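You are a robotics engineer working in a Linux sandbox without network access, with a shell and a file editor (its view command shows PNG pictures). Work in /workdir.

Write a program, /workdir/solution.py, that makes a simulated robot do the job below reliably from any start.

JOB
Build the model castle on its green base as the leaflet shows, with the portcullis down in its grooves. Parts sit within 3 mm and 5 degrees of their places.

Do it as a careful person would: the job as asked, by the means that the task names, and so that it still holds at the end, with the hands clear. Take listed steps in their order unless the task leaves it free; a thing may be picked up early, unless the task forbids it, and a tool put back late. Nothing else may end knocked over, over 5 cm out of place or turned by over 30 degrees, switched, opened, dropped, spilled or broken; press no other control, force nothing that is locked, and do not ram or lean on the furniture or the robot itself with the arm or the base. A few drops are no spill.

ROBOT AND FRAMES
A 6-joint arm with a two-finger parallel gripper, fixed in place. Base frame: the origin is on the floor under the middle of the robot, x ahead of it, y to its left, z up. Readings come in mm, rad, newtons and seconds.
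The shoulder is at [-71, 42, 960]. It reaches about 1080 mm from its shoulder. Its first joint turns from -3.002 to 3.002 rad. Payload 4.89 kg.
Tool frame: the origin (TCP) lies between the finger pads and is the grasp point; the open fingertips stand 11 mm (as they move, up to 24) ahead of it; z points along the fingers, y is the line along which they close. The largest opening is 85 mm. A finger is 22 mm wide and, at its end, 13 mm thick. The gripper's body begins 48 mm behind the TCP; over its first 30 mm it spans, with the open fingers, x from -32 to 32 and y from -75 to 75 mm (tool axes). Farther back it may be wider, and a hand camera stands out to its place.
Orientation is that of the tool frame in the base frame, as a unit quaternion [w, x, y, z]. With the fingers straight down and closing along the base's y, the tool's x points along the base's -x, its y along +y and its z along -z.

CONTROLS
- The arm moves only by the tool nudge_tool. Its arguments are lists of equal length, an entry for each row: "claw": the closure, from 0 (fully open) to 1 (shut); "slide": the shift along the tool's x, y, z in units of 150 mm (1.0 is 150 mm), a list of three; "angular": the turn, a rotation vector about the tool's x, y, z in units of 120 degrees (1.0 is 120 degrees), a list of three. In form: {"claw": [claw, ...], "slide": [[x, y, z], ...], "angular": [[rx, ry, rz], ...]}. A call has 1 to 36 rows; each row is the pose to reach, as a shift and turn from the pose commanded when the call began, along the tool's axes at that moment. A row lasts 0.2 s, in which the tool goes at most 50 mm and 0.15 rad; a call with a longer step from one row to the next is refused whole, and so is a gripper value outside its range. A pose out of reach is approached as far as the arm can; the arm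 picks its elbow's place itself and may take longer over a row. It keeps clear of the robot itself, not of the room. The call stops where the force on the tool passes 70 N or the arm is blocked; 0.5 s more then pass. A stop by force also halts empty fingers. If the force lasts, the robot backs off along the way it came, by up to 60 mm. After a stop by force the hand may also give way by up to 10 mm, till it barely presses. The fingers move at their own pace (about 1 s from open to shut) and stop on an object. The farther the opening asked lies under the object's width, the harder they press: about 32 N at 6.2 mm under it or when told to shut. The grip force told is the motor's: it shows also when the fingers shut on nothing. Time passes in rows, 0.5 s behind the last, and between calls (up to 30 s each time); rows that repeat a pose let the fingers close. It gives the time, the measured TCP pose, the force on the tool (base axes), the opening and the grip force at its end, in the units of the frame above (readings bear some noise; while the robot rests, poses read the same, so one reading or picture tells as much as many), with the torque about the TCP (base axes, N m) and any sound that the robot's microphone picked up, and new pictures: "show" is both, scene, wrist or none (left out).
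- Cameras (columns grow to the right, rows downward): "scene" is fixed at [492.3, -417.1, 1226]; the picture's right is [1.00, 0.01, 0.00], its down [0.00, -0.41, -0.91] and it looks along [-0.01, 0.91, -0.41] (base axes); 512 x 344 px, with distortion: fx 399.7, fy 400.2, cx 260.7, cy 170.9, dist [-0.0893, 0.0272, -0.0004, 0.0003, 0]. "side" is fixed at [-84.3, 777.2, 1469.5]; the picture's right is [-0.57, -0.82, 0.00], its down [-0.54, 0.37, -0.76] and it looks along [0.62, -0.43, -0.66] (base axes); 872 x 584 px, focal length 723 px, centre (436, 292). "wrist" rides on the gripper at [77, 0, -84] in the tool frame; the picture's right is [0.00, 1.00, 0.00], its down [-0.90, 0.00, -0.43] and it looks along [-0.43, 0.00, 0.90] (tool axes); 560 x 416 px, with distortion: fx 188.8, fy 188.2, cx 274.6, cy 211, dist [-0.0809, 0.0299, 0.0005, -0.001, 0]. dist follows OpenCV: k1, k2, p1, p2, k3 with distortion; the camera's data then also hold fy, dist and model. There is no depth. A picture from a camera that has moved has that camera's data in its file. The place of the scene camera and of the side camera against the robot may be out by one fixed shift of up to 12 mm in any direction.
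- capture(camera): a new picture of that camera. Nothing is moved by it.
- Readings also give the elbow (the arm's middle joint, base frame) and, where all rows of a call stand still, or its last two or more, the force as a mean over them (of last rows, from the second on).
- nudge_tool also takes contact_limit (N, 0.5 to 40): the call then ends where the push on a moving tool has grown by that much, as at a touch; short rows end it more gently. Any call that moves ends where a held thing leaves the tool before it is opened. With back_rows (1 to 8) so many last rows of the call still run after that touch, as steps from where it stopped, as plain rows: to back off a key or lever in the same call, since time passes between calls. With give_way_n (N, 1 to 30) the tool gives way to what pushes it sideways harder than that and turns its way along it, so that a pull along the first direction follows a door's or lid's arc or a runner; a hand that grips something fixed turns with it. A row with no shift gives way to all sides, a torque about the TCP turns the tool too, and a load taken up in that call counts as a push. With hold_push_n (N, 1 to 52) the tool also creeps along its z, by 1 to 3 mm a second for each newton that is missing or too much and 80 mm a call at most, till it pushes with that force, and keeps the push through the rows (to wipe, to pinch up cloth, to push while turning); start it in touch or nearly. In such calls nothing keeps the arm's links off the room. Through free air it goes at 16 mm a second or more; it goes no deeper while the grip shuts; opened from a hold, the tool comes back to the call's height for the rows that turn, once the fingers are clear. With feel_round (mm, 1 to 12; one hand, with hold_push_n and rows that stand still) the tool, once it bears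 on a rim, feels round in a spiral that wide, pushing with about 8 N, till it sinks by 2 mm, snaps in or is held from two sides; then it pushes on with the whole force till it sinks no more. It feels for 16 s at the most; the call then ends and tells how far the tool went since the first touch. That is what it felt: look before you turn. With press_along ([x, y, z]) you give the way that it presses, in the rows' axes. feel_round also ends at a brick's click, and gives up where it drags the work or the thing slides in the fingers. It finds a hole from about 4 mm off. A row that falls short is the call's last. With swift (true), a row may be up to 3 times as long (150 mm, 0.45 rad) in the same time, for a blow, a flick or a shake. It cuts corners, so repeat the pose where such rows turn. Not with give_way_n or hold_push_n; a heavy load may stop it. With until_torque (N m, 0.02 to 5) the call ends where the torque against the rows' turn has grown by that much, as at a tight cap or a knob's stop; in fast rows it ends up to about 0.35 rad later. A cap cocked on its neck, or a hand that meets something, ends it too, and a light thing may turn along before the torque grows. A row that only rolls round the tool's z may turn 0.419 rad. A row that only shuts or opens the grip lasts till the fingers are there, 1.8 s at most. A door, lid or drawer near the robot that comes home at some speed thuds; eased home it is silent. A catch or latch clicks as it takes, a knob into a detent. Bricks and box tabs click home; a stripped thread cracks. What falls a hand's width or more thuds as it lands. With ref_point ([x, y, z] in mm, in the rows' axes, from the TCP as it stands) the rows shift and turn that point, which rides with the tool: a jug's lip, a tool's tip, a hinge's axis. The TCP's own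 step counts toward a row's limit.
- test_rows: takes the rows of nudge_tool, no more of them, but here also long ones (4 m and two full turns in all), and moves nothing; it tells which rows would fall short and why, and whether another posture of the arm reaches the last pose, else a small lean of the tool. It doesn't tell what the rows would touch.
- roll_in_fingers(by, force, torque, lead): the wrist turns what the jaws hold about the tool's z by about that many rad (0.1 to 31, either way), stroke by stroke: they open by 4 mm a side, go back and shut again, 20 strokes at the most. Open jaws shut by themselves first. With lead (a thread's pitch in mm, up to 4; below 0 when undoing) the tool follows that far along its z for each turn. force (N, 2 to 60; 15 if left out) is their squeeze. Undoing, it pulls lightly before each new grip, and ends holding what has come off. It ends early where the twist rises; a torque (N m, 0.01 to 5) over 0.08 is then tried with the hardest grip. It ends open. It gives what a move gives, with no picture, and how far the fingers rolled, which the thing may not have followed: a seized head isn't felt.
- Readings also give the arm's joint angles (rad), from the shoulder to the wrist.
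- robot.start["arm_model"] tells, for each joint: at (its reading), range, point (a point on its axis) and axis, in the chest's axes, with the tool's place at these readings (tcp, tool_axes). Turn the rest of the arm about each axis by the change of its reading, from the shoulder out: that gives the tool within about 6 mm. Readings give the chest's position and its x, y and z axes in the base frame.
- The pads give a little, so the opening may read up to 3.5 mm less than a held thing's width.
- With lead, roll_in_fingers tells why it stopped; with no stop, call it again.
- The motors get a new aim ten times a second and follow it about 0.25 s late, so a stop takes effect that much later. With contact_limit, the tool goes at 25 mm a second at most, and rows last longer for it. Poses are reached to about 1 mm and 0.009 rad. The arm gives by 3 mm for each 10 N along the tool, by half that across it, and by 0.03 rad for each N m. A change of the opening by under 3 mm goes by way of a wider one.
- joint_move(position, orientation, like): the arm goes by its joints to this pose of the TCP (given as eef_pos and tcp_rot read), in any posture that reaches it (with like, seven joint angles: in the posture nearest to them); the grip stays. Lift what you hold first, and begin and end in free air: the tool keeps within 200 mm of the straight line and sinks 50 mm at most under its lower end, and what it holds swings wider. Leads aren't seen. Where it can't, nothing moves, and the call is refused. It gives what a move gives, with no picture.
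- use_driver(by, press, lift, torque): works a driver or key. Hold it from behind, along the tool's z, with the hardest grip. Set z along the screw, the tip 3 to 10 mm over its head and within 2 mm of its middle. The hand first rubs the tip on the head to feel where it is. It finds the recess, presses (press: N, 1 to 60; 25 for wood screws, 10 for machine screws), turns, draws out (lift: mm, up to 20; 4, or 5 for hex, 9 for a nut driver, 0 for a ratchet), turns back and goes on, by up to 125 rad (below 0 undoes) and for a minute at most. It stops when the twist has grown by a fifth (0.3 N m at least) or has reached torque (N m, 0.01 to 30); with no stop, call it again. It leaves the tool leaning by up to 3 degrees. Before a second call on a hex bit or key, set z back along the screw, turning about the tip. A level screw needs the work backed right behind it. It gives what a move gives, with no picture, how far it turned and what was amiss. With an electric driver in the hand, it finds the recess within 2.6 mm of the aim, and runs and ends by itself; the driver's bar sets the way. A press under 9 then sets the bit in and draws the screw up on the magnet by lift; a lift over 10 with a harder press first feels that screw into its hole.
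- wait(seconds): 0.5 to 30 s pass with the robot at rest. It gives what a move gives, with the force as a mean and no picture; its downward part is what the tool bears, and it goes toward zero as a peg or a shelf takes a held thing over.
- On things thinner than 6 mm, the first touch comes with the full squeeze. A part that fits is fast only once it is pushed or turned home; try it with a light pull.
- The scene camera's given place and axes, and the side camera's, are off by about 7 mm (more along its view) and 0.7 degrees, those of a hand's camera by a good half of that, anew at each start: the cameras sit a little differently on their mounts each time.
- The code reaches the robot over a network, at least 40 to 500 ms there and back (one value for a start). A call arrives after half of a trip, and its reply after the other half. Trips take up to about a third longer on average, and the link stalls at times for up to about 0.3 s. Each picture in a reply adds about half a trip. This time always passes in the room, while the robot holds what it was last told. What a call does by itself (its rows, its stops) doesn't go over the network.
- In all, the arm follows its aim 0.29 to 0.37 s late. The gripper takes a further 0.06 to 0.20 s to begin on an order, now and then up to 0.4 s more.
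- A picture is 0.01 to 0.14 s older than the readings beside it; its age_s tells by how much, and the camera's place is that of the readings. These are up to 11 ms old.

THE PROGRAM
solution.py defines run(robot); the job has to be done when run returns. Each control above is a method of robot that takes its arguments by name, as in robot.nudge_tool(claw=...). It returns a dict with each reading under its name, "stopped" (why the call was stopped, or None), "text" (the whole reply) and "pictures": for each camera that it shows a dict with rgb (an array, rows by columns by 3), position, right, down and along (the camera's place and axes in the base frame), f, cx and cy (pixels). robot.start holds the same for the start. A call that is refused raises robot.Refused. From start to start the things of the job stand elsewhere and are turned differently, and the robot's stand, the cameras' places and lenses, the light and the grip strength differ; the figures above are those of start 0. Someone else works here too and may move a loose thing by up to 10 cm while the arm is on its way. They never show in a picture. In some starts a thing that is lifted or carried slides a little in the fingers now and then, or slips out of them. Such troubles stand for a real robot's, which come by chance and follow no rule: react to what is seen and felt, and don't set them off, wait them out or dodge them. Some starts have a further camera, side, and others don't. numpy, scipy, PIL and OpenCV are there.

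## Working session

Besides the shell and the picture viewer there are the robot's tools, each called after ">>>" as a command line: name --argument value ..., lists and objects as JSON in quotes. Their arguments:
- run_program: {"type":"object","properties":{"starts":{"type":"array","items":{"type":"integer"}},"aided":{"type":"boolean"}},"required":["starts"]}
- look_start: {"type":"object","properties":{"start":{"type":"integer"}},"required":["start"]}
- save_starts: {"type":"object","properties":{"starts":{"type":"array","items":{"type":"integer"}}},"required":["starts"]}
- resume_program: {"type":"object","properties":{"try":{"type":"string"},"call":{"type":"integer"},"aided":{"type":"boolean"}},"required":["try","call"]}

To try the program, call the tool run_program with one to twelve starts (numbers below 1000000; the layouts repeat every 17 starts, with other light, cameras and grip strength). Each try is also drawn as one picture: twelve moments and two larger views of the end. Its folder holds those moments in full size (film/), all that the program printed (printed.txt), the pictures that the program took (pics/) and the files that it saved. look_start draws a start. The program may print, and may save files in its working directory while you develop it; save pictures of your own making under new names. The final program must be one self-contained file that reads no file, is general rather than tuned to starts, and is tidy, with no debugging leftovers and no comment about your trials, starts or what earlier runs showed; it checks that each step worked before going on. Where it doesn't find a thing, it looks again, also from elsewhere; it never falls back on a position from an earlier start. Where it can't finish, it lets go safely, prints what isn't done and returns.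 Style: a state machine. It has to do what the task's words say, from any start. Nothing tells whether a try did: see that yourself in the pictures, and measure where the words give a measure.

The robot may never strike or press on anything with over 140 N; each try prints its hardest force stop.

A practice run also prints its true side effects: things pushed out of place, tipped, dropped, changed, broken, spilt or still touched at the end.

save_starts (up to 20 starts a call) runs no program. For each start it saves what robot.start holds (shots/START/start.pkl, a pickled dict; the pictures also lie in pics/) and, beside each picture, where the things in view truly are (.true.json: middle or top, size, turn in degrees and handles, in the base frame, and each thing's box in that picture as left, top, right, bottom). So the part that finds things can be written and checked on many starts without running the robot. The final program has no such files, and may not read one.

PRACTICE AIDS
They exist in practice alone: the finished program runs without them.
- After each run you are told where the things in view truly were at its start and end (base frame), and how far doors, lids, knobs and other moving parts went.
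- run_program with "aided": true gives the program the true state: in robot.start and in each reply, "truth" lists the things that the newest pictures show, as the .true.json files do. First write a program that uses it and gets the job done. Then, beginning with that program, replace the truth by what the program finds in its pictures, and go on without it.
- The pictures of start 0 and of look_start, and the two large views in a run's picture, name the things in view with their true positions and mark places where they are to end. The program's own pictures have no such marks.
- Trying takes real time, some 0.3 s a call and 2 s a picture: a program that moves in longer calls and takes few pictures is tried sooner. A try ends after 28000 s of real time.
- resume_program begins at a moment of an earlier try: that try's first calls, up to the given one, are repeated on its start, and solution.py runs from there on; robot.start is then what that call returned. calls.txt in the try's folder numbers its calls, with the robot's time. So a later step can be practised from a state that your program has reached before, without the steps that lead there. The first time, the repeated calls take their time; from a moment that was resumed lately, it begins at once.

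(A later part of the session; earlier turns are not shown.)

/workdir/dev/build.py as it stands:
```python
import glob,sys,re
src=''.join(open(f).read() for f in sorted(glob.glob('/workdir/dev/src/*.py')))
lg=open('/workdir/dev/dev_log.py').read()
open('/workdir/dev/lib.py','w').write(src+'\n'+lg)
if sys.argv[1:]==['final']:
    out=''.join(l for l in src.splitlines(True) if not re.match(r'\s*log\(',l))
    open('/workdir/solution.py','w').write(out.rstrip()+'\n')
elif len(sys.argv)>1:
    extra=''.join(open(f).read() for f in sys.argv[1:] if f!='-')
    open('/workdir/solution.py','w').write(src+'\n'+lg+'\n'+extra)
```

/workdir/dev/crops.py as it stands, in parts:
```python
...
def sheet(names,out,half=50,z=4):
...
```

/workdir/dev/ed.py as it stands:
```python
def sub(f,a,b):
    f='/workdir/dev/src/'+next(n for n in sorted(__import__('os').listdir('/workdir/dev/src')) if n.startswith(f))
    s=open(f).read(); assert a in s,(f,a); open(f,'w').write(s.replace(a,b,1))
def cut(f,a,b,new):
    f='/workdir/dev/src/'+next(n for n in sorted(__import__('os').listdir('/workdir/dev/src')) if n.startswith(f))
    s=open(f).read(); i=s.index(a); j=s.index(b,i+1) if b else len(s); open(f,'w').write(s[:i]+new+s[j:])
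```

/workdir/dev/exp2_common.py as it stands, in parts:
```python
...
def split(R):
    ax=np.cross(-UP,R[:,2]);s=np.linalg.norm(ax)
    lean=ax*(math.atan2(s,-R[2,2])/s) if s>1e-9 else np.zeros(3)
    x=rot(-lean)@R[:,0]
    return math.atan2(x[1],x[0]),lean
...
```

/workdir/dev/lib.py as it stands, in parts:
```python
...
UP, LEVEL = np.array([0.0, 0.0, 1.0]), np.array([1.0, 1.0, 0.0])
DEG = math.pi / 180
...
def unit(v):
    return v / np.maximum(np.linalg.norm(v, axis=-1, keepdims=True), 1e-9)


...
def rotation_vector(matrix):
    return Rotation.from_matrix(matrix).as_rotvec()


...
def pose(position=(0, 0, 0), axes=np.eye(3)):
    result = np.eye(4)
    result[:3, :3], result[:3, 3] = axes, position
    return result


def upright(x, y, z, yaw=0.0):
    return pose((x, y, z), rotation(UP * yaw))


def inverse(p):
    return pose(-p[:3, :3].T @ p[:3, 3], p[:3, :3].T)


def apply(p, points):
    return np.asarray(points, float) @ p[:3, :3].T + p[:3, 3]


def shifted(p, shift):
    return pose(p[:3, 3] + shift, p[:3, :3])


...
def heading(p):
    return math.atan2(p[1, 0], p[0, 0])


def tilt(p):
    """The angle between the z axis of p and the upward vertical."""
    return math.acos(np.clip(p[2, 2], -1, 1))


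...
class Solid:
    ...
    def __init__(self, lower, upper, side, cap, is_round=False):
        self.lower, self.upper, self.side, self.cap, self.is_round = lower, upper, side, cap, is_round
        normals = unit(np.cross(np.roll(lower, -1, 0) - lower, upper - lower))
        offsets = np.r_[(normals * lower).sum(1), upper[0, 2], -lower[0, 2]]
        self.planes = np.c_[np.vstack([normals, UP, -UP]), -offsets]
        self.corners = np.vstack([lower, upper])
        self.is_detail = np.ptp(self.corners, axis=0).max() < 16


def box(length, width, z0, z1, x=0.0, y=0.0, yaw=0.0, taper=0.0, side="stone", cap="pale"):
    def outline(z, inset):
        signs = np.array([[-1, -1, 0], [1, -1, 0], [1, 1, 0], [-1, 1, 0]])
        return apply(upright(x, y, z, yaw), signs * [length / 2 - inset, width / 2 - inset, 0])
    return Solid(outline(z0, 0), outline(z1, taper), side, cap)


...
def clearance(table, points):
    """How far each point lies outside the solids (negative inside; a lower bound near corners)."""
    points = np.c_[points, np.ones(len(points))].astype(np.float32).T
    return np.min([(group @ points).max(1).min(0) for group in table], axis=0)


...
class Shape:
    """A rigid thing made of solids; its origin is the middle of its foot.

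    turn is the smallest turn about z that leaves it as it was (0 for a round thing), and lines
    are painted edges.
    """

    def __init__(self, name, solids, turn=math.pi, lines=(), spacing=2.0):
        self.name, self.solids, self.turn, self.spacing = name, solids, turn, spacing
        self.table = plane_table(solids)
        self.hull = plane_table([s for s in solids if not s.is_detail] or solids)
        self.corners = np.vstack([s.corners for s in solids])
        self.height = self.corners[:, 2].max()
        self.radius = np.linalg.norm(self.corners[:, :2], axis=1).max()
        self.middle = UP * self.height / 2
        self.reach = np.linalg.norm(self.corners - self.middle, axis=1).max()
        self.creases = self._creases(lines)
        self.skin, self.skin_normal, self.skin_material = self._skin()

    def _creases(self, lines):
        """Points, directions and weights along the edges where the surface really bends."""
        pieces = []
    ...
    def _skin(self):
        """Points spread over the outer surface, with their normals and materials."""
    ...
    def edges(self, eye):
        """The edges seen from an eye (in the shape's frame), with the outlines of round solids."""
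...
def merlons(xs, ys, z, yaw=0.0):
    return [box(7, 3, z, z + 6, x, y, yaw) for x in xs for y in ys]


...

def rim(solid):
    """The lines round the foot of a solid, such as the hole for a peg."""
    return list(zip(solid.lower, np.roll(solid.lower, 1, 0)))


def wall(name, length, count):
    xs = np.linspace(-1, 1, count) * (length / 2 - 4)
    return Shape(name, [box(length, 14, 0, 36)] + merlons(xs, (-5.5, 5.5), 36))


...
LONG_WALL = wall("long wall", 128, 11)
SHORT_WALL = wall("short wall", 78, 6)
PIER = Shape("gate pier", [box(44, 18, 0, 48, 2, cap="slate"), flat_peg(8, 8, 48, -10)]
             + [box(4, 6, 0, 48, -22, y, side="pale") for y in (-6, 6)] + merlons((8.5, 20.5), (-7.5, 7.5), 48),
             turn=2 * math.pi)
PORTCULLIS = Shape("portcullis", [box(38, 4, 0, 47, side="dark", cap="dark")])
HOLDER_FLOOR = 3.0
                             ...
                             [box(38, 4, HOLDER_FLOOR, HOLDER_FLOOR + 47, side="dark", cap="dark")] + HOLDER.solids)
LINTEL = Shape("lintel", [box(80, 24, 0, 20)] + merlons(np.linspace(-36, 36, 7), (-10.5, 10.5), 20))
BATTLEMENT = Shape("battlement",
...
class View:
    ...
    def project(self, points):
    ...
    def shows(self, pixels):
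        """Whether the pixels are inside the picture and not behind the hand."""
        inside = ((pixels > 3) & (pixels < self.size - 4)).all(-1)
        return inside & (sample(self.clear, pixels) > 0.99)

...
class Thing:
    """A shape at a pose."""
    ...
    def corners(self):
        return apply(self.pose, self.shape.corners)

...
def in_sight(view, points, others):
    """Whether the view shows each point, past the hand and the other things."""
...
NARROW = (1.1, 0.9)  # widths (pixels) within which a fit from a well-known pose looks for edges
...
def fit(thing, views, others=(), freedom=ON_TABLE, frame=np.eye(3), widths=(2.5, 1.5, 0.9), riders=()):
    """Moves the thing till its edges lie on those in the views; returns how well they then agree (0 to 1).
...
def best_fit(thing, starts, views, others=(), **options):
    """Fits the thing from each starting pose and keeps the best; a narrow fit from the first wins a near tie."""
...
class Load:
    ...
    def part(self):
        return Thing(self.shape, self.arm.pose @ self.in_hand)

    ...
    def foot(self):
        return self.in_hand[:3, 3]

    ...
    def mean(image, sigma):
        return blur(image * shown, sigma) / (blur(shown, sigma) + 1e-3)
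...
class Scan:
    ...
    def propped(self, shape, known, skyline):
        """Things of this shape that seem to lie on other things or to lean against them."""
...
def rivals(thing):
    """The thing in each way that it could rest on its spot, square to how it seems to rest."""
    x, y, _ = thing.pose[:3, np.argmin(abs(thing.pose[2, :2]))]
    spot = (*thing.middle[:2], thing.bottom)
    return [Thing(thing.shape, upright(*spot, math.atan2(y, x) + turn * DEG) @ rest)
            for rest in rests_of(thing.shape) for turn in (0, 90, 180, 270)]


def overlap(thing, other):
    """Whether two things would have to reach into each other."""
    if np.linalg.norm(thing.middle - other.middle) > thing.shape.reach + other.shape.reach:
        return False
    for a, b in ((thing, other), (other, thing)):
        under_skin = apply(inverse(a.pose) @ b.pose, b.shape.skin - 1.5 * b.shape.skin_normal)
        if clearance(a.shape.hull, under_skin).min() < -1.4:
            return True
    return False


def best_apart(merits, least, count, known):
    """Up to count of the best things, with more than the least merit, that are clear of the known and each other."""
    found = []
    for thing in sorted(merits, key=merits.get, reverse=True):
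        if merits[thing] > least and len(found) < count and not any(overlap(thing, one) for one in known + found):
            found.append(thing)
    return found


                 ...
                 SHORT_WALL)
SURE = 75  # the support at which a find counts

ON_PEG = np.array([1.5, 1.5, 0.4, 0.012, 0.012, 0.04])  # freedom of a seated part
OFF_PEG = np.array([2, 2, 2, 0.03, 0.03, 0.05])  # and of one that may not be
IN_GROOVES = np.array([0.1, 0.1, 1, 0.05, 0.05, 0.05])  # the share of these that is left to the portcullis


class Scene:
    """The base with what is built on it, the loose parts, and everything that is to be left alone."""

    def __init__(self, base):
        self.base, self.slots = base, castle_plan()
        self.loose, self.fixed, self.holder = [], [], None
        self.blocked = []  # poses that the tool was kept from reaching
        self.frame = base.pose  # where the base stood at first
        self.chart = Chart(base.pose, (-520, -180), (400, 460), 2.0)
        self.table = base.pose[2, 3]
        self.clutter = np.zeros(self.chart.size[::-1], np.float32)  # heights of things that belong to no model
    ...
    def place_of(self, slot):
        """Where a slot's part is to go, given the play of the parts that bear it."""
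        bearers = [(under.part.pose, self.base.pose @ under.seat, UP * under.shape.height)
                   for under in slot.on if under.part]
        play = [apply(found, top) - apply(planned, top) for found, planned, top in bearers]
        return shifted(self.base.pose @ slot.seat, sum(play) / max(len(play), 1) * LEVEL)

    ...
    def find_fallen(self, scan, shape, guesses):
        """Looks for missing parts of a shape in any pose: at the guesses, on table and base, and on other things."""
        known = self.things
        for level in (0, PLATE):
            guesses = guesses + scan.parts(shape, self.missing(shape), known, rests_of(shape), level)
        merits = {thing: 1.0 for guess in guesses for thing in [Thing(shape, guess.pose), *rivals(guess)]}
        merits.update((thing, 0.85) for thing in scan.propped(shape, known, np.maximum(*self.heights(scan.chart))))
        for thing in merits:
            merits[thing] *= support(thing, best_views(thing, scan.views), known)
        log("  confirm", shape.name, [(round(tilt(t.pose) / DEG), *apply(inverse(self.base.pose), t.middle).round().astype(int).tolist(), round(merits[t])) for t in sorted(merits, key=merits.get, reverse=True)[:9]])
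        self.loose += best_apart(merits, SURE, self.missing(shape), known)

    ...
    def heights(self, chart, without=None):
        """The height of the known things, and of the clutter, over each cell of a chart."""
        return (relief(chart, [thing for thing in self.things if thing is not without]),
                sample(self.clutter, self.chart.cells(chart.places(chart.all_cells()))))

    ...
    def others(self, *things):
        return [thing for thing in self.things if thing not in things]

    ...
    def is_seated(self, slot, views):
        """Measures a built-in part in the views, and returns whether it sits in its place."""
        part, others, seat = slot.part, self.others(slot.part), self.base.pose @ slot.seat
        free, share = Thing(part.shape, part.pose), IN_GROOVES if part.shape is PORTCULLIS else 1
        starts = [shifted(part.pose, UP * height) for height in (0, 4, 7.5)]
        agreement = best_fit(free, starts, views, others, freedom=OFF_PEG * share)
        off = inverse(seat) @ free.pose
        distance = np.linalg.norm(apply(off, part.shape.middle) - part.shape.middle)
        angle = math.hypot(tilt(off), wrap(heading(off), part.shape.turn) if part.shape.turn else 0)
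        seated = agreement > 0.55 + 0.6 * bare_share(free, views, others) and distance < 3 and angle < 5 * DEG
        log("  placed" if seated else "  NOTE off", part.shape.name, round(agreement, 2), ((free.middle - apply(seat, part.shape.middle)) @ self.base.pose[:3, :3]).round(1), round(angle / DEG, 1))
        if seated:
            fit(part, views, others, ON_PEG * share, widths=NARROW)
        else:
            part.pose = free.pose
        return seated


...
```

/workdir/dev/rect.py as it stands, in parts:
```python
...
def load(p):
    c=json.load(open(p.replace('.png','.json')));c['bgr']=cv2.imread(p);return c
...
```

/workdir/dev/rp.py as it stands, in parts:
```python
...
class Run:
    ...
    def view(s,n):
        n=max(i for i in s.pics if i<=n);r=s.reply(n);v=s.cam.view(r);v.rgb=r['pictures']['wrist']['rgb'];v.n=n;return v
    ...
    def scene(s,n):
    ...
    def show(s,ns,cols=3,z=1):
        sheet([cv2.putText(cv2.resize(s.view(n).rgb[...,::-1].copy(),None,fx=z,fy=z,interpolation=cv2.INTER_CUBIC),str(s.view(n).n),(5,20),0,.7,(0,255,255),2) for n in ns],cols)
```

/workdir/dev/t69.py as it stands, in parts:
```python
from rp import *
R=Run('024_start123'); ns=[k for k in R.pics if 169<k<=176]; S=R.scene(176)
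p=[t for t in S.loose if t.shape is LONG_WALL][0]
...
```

View /workdir/v/a.png

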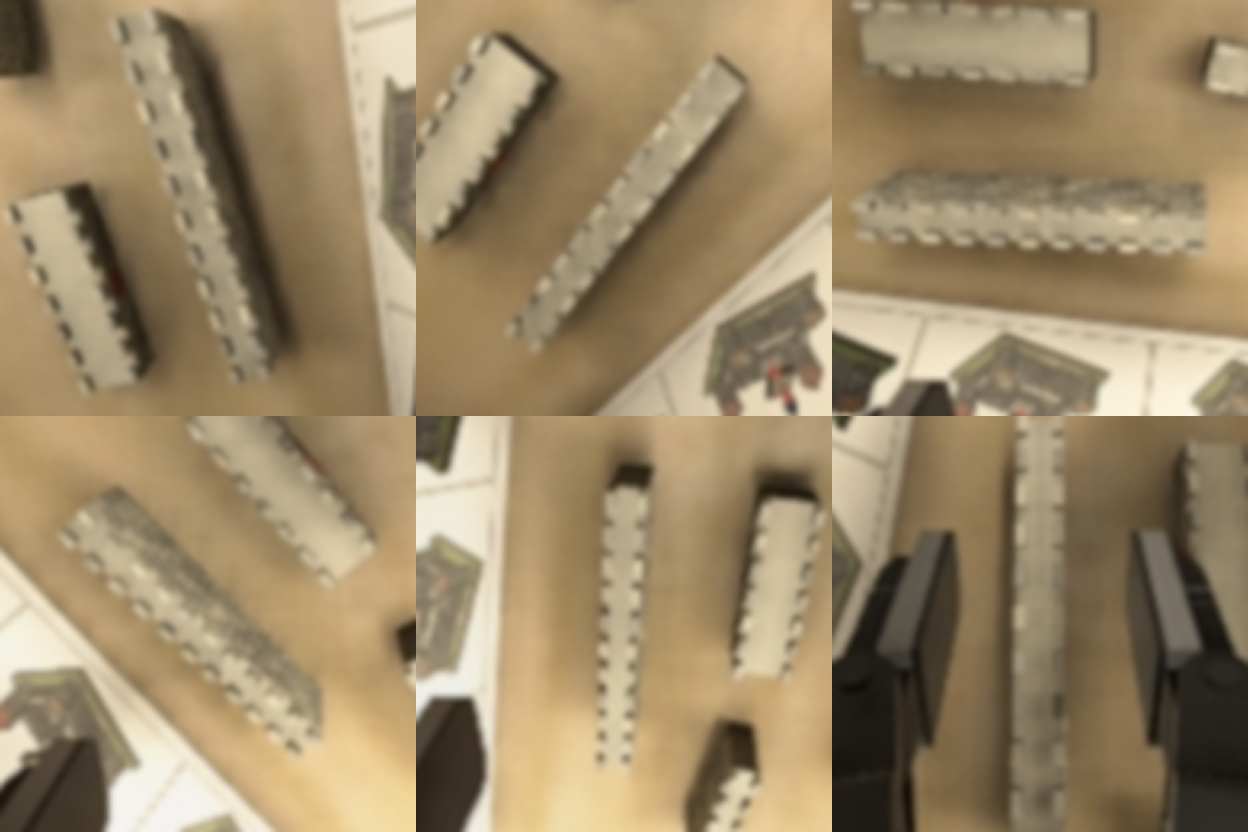

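```bash
cd /workdir/dev; python3 - <<'E'
import pickle,glob,os
for d in sorted(glob.glob('/workdir/runs/0[12]*')):
    try: x=pickle.load(open(d+'/calls.pkl','rb'))
    except Exception: continue
    calls=x[0] if isinstance(x,tuple) else x
    seen={}
    for i,c in enumerate(calls):
        for t in c[2].get('truth') or []:
            if t.get('tilt',0)>165: seen.setdefault(t['name'],[]).append(i)
    if seen: print(d[-12:],os.path.exists(d+'/pics'),{k:(v[0],v[-1]) for k,v in seen.items()})
E
cat > t70.py <<'E'
from rp import *
ims=[]
for name in sys.argv[1:]:
    R=Run('024_start'+name)
    i=[k for k,x in enumerate(R.snaps) if x['state']=='RELEASE' and x['slot']==11][0]
    a,b=R.snaps[i]['n'],R.snaps[i+1]['n']; S=R.scene(b); sl=S.slots[11]
    p=Thing(LINTEL,S.base.pose@sl.seat); sl.part=p
    for n in [k for k in R.pics if a<k<=b]+[k for k in R.pics][-4:-3]:
        v=R.view(n); c=v.project(p.middle); z=4
        im=cv2.resize(cv2.getRectSubPix(v.rgb[...,::-1].copy(),(110,110),tuple(map(float,c))),None,fx=z,fy=z,interpolation=cv2.INTER_CUBIC)
        pts=apply(p.pose,LINTEL.edges(apply(inverse(p.pose),v.eye))[0]); pts=pts[in_sight(v,pts,S.others(p))]
        for q in (v.project(pts)-c+55)*z-.5: cv2.circle(im,tuple(np.round(q).astype(int)),1,(0,0,255),-1)
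        ims.append(im)
sheet(ims,3)
E
python3 t70.py 123 118
```

```text
/017_start57 False {'short castle wall': (299, 324)}
/017_start63 False {'short castle wall': (518, 566)}
023_start213 True {'tall tower drum': (232, 1503)}
```

View /workdir/v/a.png

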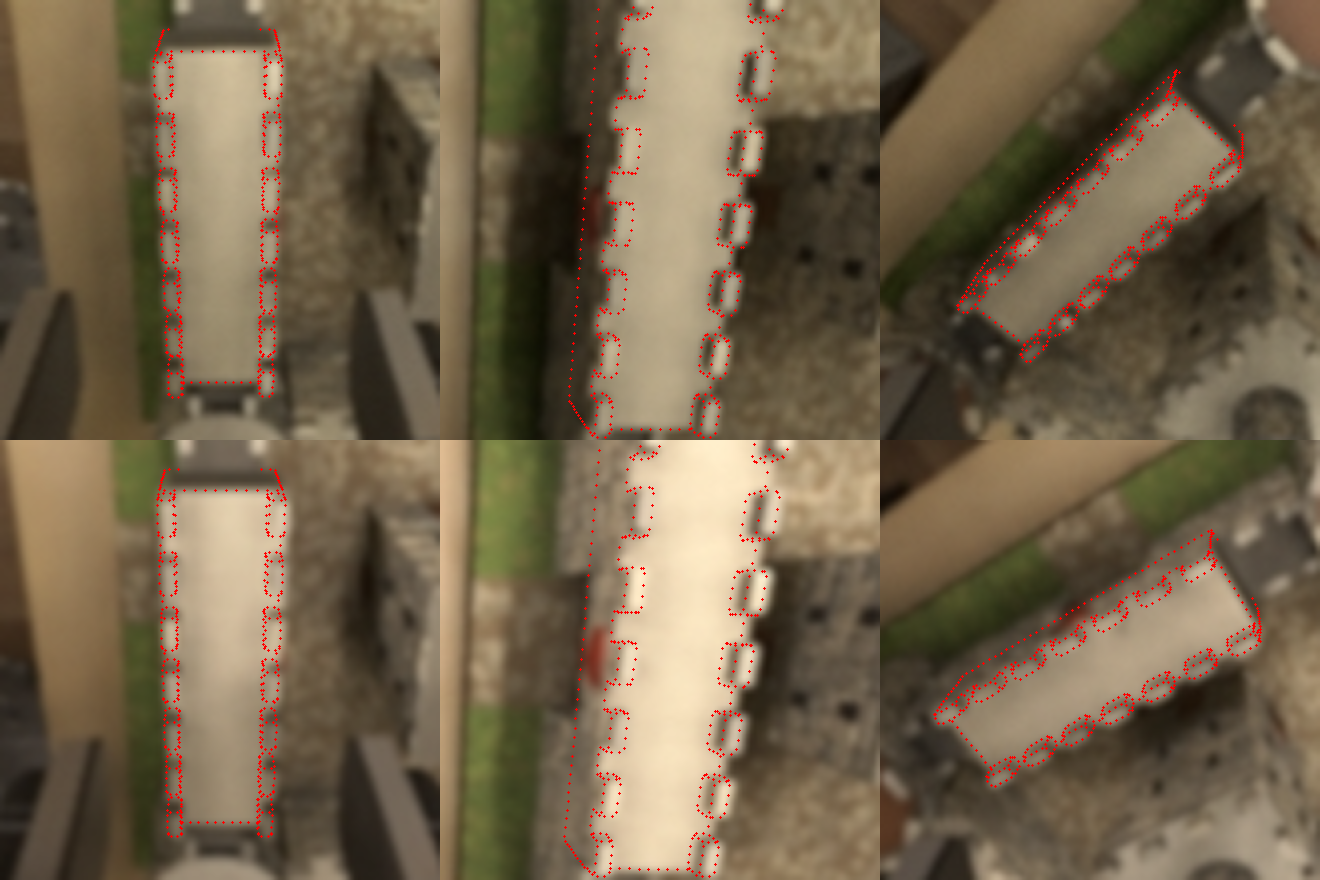

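```bash
cd /workdir/dev; cat > t71.py <<'E'
from rp import *
from collections import defaultdict
import pickle
def cases(names):
    for name in names:
        R=Run(name)
        for i,x in enumerate(R.snaps):
            if x['state']=='RELEASE':
                a,b=x['n'],R.snaps[i+1]['n']; R.snap=lambda n:R.snaps[i+1]; S=R.scene(b); sl=S.slots[x['slot']]
                yield name,S,sl,[R.view(k) for k in R.pics if a<k<=b]
if __name__=='__main__':
    out=defaultdict(list)
    for name,S,sl,V in cases(['024_start'+a for a in sys.argv[2:]]):
        seat=S.base.pose@sl.seat; p=sl.part
        k=round(heading(inverse(seat)@p.pose)/p.shape.turn) if p.shape.turn else 0
        p.pose=S.place_of(sl)@upright(0,0,0,k*p.shape.turn)
        free=Thing(p.shape,p.pose); share=IN_GROOVES if p.shape is PORTCULLIS else 1
        ag=best_fit(free,[shifted(p.pose,UP*h) for h in (0,4,7.5)],V,S.others(p),freedom=OFF_PEG*share)
        out[p.shape.name].append([ag,*((free.middle-apply(seat,p.shape.middle))@seat[:3,:3]),*(rotation_vector(free.pose[:3,:3]@p.pose[:3,:3].T)@seat[:3,:3]/DEG)])
    pickle.dump(dict(out),open(sys.argv[1],'wb'))
E
python3 t71.py /tmp/s1.pkl 112 113 114 115 116 117 & python3 t71.py /tmp/s2.pkl 118 119 120 121 122 123; wait; python3 - <<'E'
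import pickle,numpy as np
np.set_printoptions(suppress=True,linewidth=200,precision=1,floatmode='fixed',sign=' ')
a,b=(pickle.load(open(f'/tmp/s{i}.pkl','rb')) for i in (1,2))
for k in a:
    x=np.array(a[k]+b[k]); print(f'{k:11s} ag {x[:,0].min():.2f} mean',x[:,1:].mean(0),'sd',x[:,1:].std(0),'max',abs(x[:,1:]).max(0))
E
```

```text
keep        ag 0.80 mean [ 0.1 -0.1  0.6 -0.1 -0.1 -0.1] sd [ 0.4  0.3  0.8  0.3  1.0  0.3] max [ 0.8  0.5  2.1  0.7  1.8  0.6]
tall drum   ag 0.85 mean [ 0.1  0.1 -0.2  0.0 -0.0  0.0] sd [ 0.3  0.2  0.8  0.4  0.2  0.1] max [ 0.8  0.6  1.8  0.9  0.7  0.4]
long wall   ag 0.68 mean [ 0.0 -0.2  0.3 -0.7  0.0  0.1] sd [ 0.2  0.4  0.7  1.0  0.2  0.2] max [ 0.6  1.5  1.6  3.9  0.5  0.5]
short wall  ag 0.71 mean [ 0.1 -0.2  0.5 -0.1 -0.4 -0.1] sd [ 0.2  0.3  0.8  0.4  0.2  0.2] max [ 0.5  0.8  2.0  0.8  0.8  0.4]
gate pier   ag 0.76 mean [ 0.2 -0.0  0.5  0.0 -0.5 -0.0] sd [ 0.3  0.3  1.0  0.3  0.5  0.2] max [ 0.9  0.7  2.3  1.0  1.7  0.4]
portcullis  ag 0.63 mean [-0.1  0.0  0.2  0.0 -0.0 -0.0] sd [ 0.2  0.2  0.9  0.0  0.0  0.0] max [ 0.5  0.4  1.6  0.0  0.0  0.0]
lintel      ag 0.67 mean [-0.1  0.5  0.6  2.5 -0.4  0.1] sd [ 0.2  0.5  0.7  2.0  0.2  0.3] max [ 0.5  1.1  1.6  6.2  1.1  0.5]
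battlement  ag 0.68 mean [-0.1  0.1  0.2  0.2  0.3  0.1] sd [ 0.3  0.3  0.9  0.6  0.4  0.6] max [ 0.7  0.8  1.8  1.4  0.9  1.6]
short drum  ag 0.80 mean [ 0.2  0.0 -0.7  0.1 -0.1  0.0] sd [ 0.4  0.4  0.9  1.0  0.4  0.2] max [ 1.0  0.7  2.1  2.2  0.9  0.4]
cone roof   ag 0.87 mean [-0.1 -0.8 -0.4  1.3 -0.3 -0.0] sd [ 0.4  0.5  0.9  0.5  0.9  0.2] max [ 0.9  1.7  1.8  2.4  1.9  0.4]
keep roof   ag 0.72 mean [-0.0  0.1  0.3  0.5  0.5  0.1] sd [ 0.4  0.4  1.0  0.6  1.9  0.2] max [ 0.6  0.8  2.4  1.2  3.0  0.5]
turret      ag 0.82 mean [ 0.2 -0.1 -0.3  0.1 -0.1 -0.0] sd [ 0.3  0.4  0.9  0.3  0.5  0.0] max [ 0.6  0.7  1.7  1.0  1.5  0.0]
```

```bash
cd /workdir/dev; python3 - <<'E'
import glob,re,numpy as np
np.set_printoptions(suppress=True,linewidth=200,precision=1,floatmode='fixed',sign=' ')
for d in sorted(glob.glob('/workdir/runs/024*')+glob.glob('/workdir/runs/018*')):
    L=open(d+'/out.txt').read().splitlines(); z=[];zi=[];st=''
    for l in L:
        if l.startswith('['): st=l.split()[2]
        if l.startswith('  placed'):
            v=[float(x) for x in re.findall(r'-?\d+\.\d*',l)]; (z if st=='RELEASE' else zi).append(v[3])
    cal=[l for l in L if 'calibrated' in l][-1]
    print(d[-7:],np.array(z),'| insp',np.array(zi).mean().round(1),'|',cal.split('[')[1].split(']')[0].split()[-1])
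E
```

```text
tart100 [ 1.1  0.3  0.2  0.5  0.7  0.6  0.6  1.5  0.5  1.0  0.2  1.4  0.0  0.6 -0.9 -0.8 -0.2 -0.4  1.6 -0.7] | insp 0.2 | 739.8
tart101 [ 0.6 -0.8 -0.3  0.4  0.1  0.4  0.3  0.5  0.9  1.1  0.0  0.3  0.3  0.7 -1.2  0.2 -0.6 -0.5  0.7 -0.3] | insp -0.1 | 740.1
tart102 [-1.0 -1.3 -0.9 -0.8 -0.7 -0.5 -0.6  0.2 -0.0 -0.1  0.3  0.3 -0.5 -0.6 -1.2 -0.7 -1.3 -1.0 -0.1 -1.5] | insp -0.5 | 740.2
tart103 [ 1.8  0.6  0.7  1.5  0.9  0.8  1.3  1.6  1.8  0.7  1.9  1.8  1.3  0.7 -0.2 -0.1  0.1  0.2  0.2  0.4] | insp 0.5 | 739.5
tart104 [ 0.1 -0.7 -0.5 -0.3 -0.0  0.4 -0.0  1.1  0.6  1.6  1.3  1.1  0.2 -0.1 -0.4 -0.3 -1.3  0.4  0.3 -1.0] | insp 0.1 | 740.
tart105 [-0.8 -1.7 -1.3 -0.9 -1.3] | insp -1.0 | 740.3
tart106 [ 0.8 -0.6 -0.4 -0.1 -0.5  0.7  0.4  0.5  0.4  1.3 -0.7  0.8  0.6 -0.2 -0.4 -0.4 -0.6 -0.1  0.7 -1.1] | insp -0.0 | 739.6
tart107 [ 0.4 -0.6 -0.1  0.3  0.0  0.4  0.2  0.2  0.7 -0.0  0.5  1.1  0.2  0.4 -1.1 -0.9 -1.4 -0.8  2.2 -0.9] | insp -0.2 | 739.9
tart108 [ 0.9  0.1  0.2  0.7  0.3  0.8  1.1  0.9  1.2  1.8  0.1  1.6  0.9  0.6 -0.5 -0.0 -0.5 -0.6  1.5 -1.1] | insp 0.0 | 739.7
tart109 [ 0.6 -0.5 -0.7  0.0  0.5  0.4 -0.0  0.3  0.2  0.6 -0.2  0.7  0.5  0.3 -1.1 -1.0 -0.5 -0.4  0.3 -0.6] | insp -0.3 | 740.2
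tart110 [ 0.7 -0.7 -0.5 -0.1  0.5  0.3  0.1  1.1  1.0  1.3 -0.1  0.6  0.6  0.2 -0.8 -0.3 -0.3  0.2  0.2 -0.6] | insp 0.0 | 739.9
tart111 [-0.1 -0.7 -1.1 -0.6 -1.0 -0.6 -0.6  0.1 -0.6  0.2  0.5 -0.2 -1.3 -0.7 -1.4 -0.7 -0.9 -1.1  0.5 -1.4] | insp -0.6 | 740.6
tart112 [-0.7 -1.8 -0.8 -1.7 -1.2 -0.6 -0.0 -0.6 -0.4 -0.2  0.1 -0.5 -1.1 -0.5 -0.9 -1.3 -1.8 -1.0 -0.5 -1.0] | insp -0.9 | 740.4
tart113 [ 0.6 -0.4  0.0  0.1  0.6  0.7  0.5  1.3  1.4  1.5  0.2  1.6  1.0  1.0  0.3  0.4 -0.2  1.0  0.8 -0.1] | insp 0.4 | 739.6
tart114 [ 0.1 -1.1 -1.2 -0.8 -0.5  0.2 -0.5 -0.0 -0.2 -0.9 -1.6 -0.0 -0.1  0.0 -1.5 -1.6 -0.7 -0.4 -0.5 -0.9] | insp -0.2 | 740.3
tart115 [ 0.4 -1.3 -1.5 -0.6 -0.9 -0.5 -0.4 -0.2  0.2 -1.2  0.4 -0.2 -0.9 -1.0 -2.2 -2.0 -1.5 -1.7 -1.1 -1.7] | insp -0.4 | 740.5
tart116 [-0.5 -1.5 -1.0 -0.5 -0.1 -0.5 -0.4 -0.1 -0.6 -0.8 -1.5 -0.1 -0.9 -0.4 -1.7 -1.8 -0.8 -0.9 -0.4 -0.8] | insp -0.3 | 740.2
tart117 [ 0.7 -0.9 -0.6 -0.2 -0.5 -0.3 -0.2  0.3  0.2  0.7  0.5  0.1 -0.7 -0.0 -1.6 -1.7 -0.9 -0.8  0.5 -0.7] | insp -0.1 | 740.1
tart118 [ 2.1  0.7  1.0  1.2  1.3  1.6  1.8  2.0  2.2  2.3  1.5  1.6  0.6  1.7  0.1  0.4 -0.1  0.2  1.6  1.1] | insp 0.4 | 739.
tart119 [ 0.8  0.5  0.5  1.3  0.9  1.5  1.1  1.7  1.6  1.4  0.9  1.5  1.8  1.0  0.6  1.0  1.1  1.3  2.4  1.2] | insp 0.5 | 739.5
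tart120 [ 2.1  0.6  0.8  1.0  1.0  1.1  1.2  1.7  1.4  2.2  1.4  1.1  1.4  1.6  0.4  0.4  0.6  0.7  0.9 -0.2] | insp 0.5 | 739.4
tart121 [ 0.1 -0.7 -0.6 -0.2 -0.4  0.1  0.2  0.1 -0.5  0.8 -0.2  0.6 -0.1  0.0 -0.7 -0.6 -1.2 -0.1  0.6 -0.7] | insp -0.1 | 739.2
tart122 [ 0.6 -0.9 -0.8  0.2  0.1  0.2  0.1  0.3  0.5 -0.7  0.8  0.7  0.4  0.3 -1.1 -1.4 -0.8 -0.1 -0.3  0.6] | insp 0.1 | 740.1
tart123 [ 0.7 -0.7  0.1 -0.1 -0.2  0.5  0.3  0.9  0.8  0.9 -0.5  1.1  0.4  0.4 -0.7 -0.6 -1.2 -0.1 -0.1 -0.9] | insp -0.1 | 739.8
```

```bash
cd /workdir/dev; grep -h "confirm short wall" /workdir/runs/017_start{57,63}/out.txt | cut -c1-200; cat > t72.py <<'E'
from rp import *
ims=[]
for name,n,shape in (('123',199,LONG_WALL),('123',438,LINTEL),('120',346,PIER)):
    R=Run('024_start'+name); S=R.scene(n); p=max((t for t in S.loose if t.shape is shape),key=lambda t:tilt(t.pose))
    V=[R.view(k) for k in R.pics if n-30<k<=n+2]
    V=[v for v in V if v.shows(v.project(p.pose[None,:3,3]))[0] and v.n>n-8]
    V.sort(key=lambda v:unit(v.eye-p.pose[:3,3])@p.pose[:3,2])
    for v in V[:3]:
        c=v.project(p.middle); z=3.6
        ims.append(cv2.resize(cv2.getRectSubPix(v.rgb[...,::-1].copy(),(110,110),tuple(map(float,c))),None,fx=z,fy=z,interpolation=cv2.INTER_CUBIC))
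        print(name,v.n,unit(v.eye-p.pose[:3,3])@p.pose[:3,2])
sheet(ims,3)
E
python3 t72.py
```

```text
  confirm short wall 180 350 [(0, 376), (0, 376), (180, 350), (180, 350), (90, -126), (90, -148)]
  confirm short wall 180 314 [(180, 314), (180, 314), (0, 168), (0, 168), (90, -337), (90, -362)]
  confirm short wall 180 390 [(180, 390), (180, 390), (0, 271), (0, 271), (90, -223), (90, -303)]
123 196 -0.34071302260814923
123 195 -0.1194905080212371
123 197 -0.11748780108009302
123 434 -0.30888057027686733
123 435 0.05650274831330302
123 438 0.11931512077460037
120 343 -0.225277647321619
120 342 -0.1867420555336597
120 344 0.10633280675228177
```

View /workdir/v/a.png

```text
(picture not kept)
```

```bash
cd /workdir/dev; grep -n "is_detail\|hull" src/*.py | cut -c1-170; python3 - <<'E'
from ed import *
sub('10','''        self.is_detail = np.ptp(self.corners, axis=0).max() < 16
''','''        self.is_detail = np.ptp(self.corners, axis=0).max() < 16
        self.is_peg = np.ptp(self.corners[:, 2]) < 8 and side == "pale" and not self.is_detail
''') if False else None
E
```

```text
src/10_shapes.py:12:        self.is_detail = np.ptp(self.corners, axis=0).max() < 16
src/10_shapes.py:73:        self.hull = plane_table([s for s in solids if not s.is_detail] or solids)
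src/10_shapes.py:90:                pieces.append((points, ways, lengths * (0.5 if s.is_detail else 1.0)))
src/10_shapes.py:126:            if not s.is_round or s.is_detail:
src/30_view.py:15:def fill_hull(image, pixels, value):
src/45_hand.py:73:            fill_hull(view.clear, np.clip(pixels, -2000, 2000), 0)
src/45_hand.py:116:            fill_hull(outline, np.round(view.project(apply(part.pose, solid.corners))), 1)
src/55_find.py:56:        distance = clearance(shape.hull, apply(inverse(rest), grid))
src/55_find.py:205:        if clearance(a.shape.hull, under_skin).min() < -1.4:
src/60_scene.py:103:        fill_hull(self.table_top, outline, 1)
src/65_plan.py:110:                if clearance(shape.hull, apply(tip, hand)).min() > 1:
src/65_plan.py:217:    gaps = {other: clearance(other.shape.hull, apply(inverse(other.pose), part.skin)).min()
```

```bash
cd /workdir/dev; python3 - <<'E'
from ed import *
sub('10','max() < 16','max() < 18')
sub('10','''        self.skin, self.skin_normal, self.skin_material = self._skin()
''','''        self.skin, self.skin_normal, self.skin_material = self._skin()
        under_skin = self.skin - 1.5 * self.skin_normal
        self.core = under_skin[clearance(self.hull, under_skin) < 0]
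''')
sub('10','''    turn is the smallest turn about z that leaves it as it was (0 for a round thing), and lines
    are painted edges.
''','''    turn is the smallest turn about z that leaves it as it was (0 for a round thing), and lines
    are painted edges or the rims of holes. Its hull and core leave out details such as pegs.
''')
cut('55','''    """Whether two things would have''','''def best_apart''','''    """Whether two things would have to reach into each other by more than their pegs."""
    if np.linalg.norm(thing.middle - other.middle) > thing.shape.reach + other.shape.reach:
        return False
    return any(clearance(a.shape.hull, apply(inverse(a.pose) @ b.pose, b.shape.core)).min() < -1.4
               for a, b in ((thing, other), (other, thing)))


''')
cut('20','def rim(solid)','def wall','''def rim(*holes):
    """The lines round the mouths of holes in a part's foot."""
    return [line for hole in holes for line in zip(hole.lower, np.roll(hole.lower, 1, 0))]


''')
sub('20','merlons(xs, (-5.5, 5.5), 36))','merlons(xs, (-5.5, 5.5), 36), lines=rim(box(19, 9, 0, 7)))')
sub('20','''             turn=2 * math.pi)
PORTCULLIS =''','''             turn=2 * math.pi, lines=rim(box(19, 9, 0, 7, 2)))
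PORTCULLIS =''')
sub('20','''merlons(np.linspace(-36, 36, 7), (-10.5, 10.5), 20))''','''merlons(np.linspace(-36, 36, 7), (-10.5, 10.5), 20),
               lines=rim(box(10, 10, 0, 7, -30), box(10, 10, 0, 7, 30)))''')
cut('60','IN_GROOVES = ','\n\nclass Scene','''# The share of these that is left to thin parts, whose grooves or flat foot hold them in the ways that hardly show.
NO_ROLL = (1, 1, 1, 0.15, 1, 1)
SHARES = {PORTCULLIS: (0.1, 0.1, 1, 0.05, 0.05, 0.05), LINTEL: NO_ROLL, LONG_WALL: NO_ROLL, SHORT_WALL: NO_ROLL}
''')
sub('60','IN_GROOVES if part.shape is PORTCULLIS else 1','SHARES.get(part.shape, 1)')
sub('60','freedom=OFF_PEG * share)','freedom=OFF_PEG * share, frame=seat[:3, :3])')
sub('60','fit(part, views, others, ON_PEG * share, widths=NARROW)','fit(part, views, others, ON_PEG * share, seat[:3, :3], NARROW)')
E
python3 build.py; sed -i 's/share=IN_GROOVES if p.shape is PORTCULLIS else 1/share=SHARES.get(p.shape,1)/; s/freedom=OFF_PEG\*share)/freedom=OFF_PEG*share,frame=seat[:3,:3])/' t71.py
python3 t71.py /tmp/s1.pkl 112 113 114 115 116 117 & python3 t71.py /tmp/s2.pkl 118 119 120 121 122 123; wait; python3 - <<'E'
import pickle,numpy as np
np.set_printoptions(suppress=True,linewidth=200,precision=1,floatmode='fixed',sign=' ')
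a,b=(pickle.load(open(f'/tmp/s{i}.pkl','rb')) for i in (1,2))
for k in a:
    x=np.array(a[k]+b[k])
    if 'wall' in k or k in('lintel','portcullis'): print(f'{k:11s} ag {x[:,0].min():.2f} mean',x[:,1:].mean(0),'sd',x[:,1:].std(0),'max',abs(x[:,1:]).max(0))
E
(timeout 400 python3 t66.py 024:123:169 024:120:255 > /tmp/a.txt 2>&1 &) ; timeout 300 python3 t66.py 024:123:212 024:123:457 2>&1 | cut -c1-250; cut -c1-250 /tmp/a.txt
```

```text
long wall   ag 0.68 mean [-0.0 -0.1  0.4 -0.1  0.0  0.1] sd [ 0.2  0.3  0.7  0.0  0.2  0.2] max [ 0.6  0.4  1.6  0.2  0.5  0.5]
short wall  ag 0.71 mean [ 0.1 -0.2  0.5 -0.0 -0.4 -0.1] sd [ 0.2  0.3  0.8  0.1  0.2  0.2] max [ 0.5  0.7  2.0  0.2  0.8  0.4]
portcullis  ag 0.63 mean [-0.1  0.0  0.2  0.0 -0.0 -0.0] sd [ 0.2  0.2  0.9  0.0  0.0  0.0] max [ 0.5  0.4  1.6  0.0  0.0  0.0]
lintel      ag 0.65 mean [-0.1 -0.0  0.9  0.0 -0.4  0.0] sd [ 0.2  0.3  0.6  0.0  0.2  0.3] max [ 0.5  0.5  2.0  0.1  0.7  0.5]
== 024_start123 212 5 sought short wall
  confirm long wall [(0, -288, 93, 21, 529), (0, -288, 93, 21, 529), (180, -288, 93, 21, 469), (180, -288, 93, 21, 469), (180, -288, 93, 21, 469), (0, -288, 93, 20, 459), (0, -288, 93, 20, 459), (90, -287, 93, 64, -569), (90, -295, 92, 7, -642)]
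   -> long wall [-288.   93.   21.] tilt 0 
   missing [] 75 s
== 024_start123 457 5 sought lintel
  confirm lintel [(0, 213, 13, 13, 357), (0, 213, 13, 13, 357), (0, 213, 13, 13, 357), (0, 213, 13, 13, 357), (0, 213, 13, 13, 357), (0, 213, 13, 13, 357), (1, 213, 13, 12, 305), (1, 213, 13, 12, 305), (90, 213, 13, 12, 302)]
   -> lintel [213.  13.  13.] tilt 0 
   missing [] 57 s
== 024_start123 169 5 sought None
  confirm long wall [(0, -139, 245, 21, 498), (0, -139, 245, 21, 498), (180, -139, 244, 21, 495), (180, -139, 244, 21, 495), (180, -139, 244, 21, 495), (90, -141, 242, 64, -357), (90, -141, 242, 64, -382), (90, -138, 236, 7, -640), (180, -139, 243, 2
   -> long wall [-139.  245.   21.] tilt 0 
   missing [] 75 s
== 024_start120 255 5 sought None
  confirm short wall [(0, -387, 187, 21, 331), (0, -387, 187, 21, 331), (180, -386, 187, 21, 309), (180, -386, 187, 21, 309), (180, -386, 187, 21, 309), (90, -382, 187, 39, -101), (90, -389, 187, 39, -175), (90, -386, 197, 7, -301), (90, -392, 193, 3
   -> short wall [-387.  187.   21.] tilt 0 
   missing [] 36 s
```

```bash
cd /workdir/dev; python3 - <<'E'
from ed import *
sub('60','''        merits = {thing: 1.0 for guess in guesses for thing in [Thing(shape, guess.pose), *rivals(guess)]}
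        merits.update((thing, 0.85) for thing in scan.propped(shape, known, np.maximum(*self.heights(scan.chart))))
''','''        merits = {thing: UNLIKELY if thing.pose[2, 2] < -0.7 else 1.0
                  for guess in guesses for thing in [Thing(shape, guess.pose), *rivals(guess)]}
        merits.update((thing, UNLIKELY) for thing in scan.propped(shape, known, np.maximum(*self.heights(scan.chart))))
''')
sub('60','''SURE = 75  # the support at which a find counts
''','''SURE = 75  # the support at which a find counts
UNLIKELY = 0.85  # the share of its support that counts for a part on its head, or propped on other things
''')
E
cat >> stress4.py <<'E'

_missing=Scene.missing
Scene.missing=lambda s,shape:max(0,_missing(s,shape))
E
sed -i 's/P=0.4/P=0.3/' stress4.py; cat st2.py; python3 build.py stress4.py; rm -rf /workdir/runs/019*/pics /workdir/runs/02[012]*/pics
```

```text
import sys,glob,re
for d in sorted(glob.glob(f'/workdir/runs/{sys.argv[1]}*')):
    L=open(d+'/out.txt').read().splitlines();print('==',d.split('/')[-1],L[-1]); ev=None;cur=''
    def flush():
        if ev: print('  ',ev[0],'|',' '.join(ev[1])[:330])
    for l in L:
        if l.startswith('['):
            m=l.split();cur=m[0]
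            if ev and m[2] in('SEARCH','SET_DOWN','INSPECT'): ev[1].append({'SEARCH':'S','SET_DOWN':'D','INSPECT':'I'}[m[2]]+m[0][1:-1])
            continue
        w=l.split()
        if l.startswith('  STRESS drop'): flush(); ev=(cur+' '+' '.join(w[2:]),[]); nm=l.split('drop ')[1].split(' from')[0]
        elif ev and l.startswith('  STRESS lying') and nm in l:
            s='lying'+' '.join(l.split(nm)[1].split())
            if s not in ev[1]: ev[1].append(s)
        elif 'STRESS FAIL' in l:
            if ev: ev[1].append('FAIL '+' '.join(w[2:])); flush(); ev=None
            else: print('  ',cur,l)
        elif ev and w and w[0]=='placed' and nm in l: ev[1].append('OK'); flush(); ev=None
        elif ev and w and w[0] in('no','SLID','dropped'): ev[1].append(w[0])
        elif 'Traceback' in l or 'Error' in l: print('  ',l)
    flush()
```

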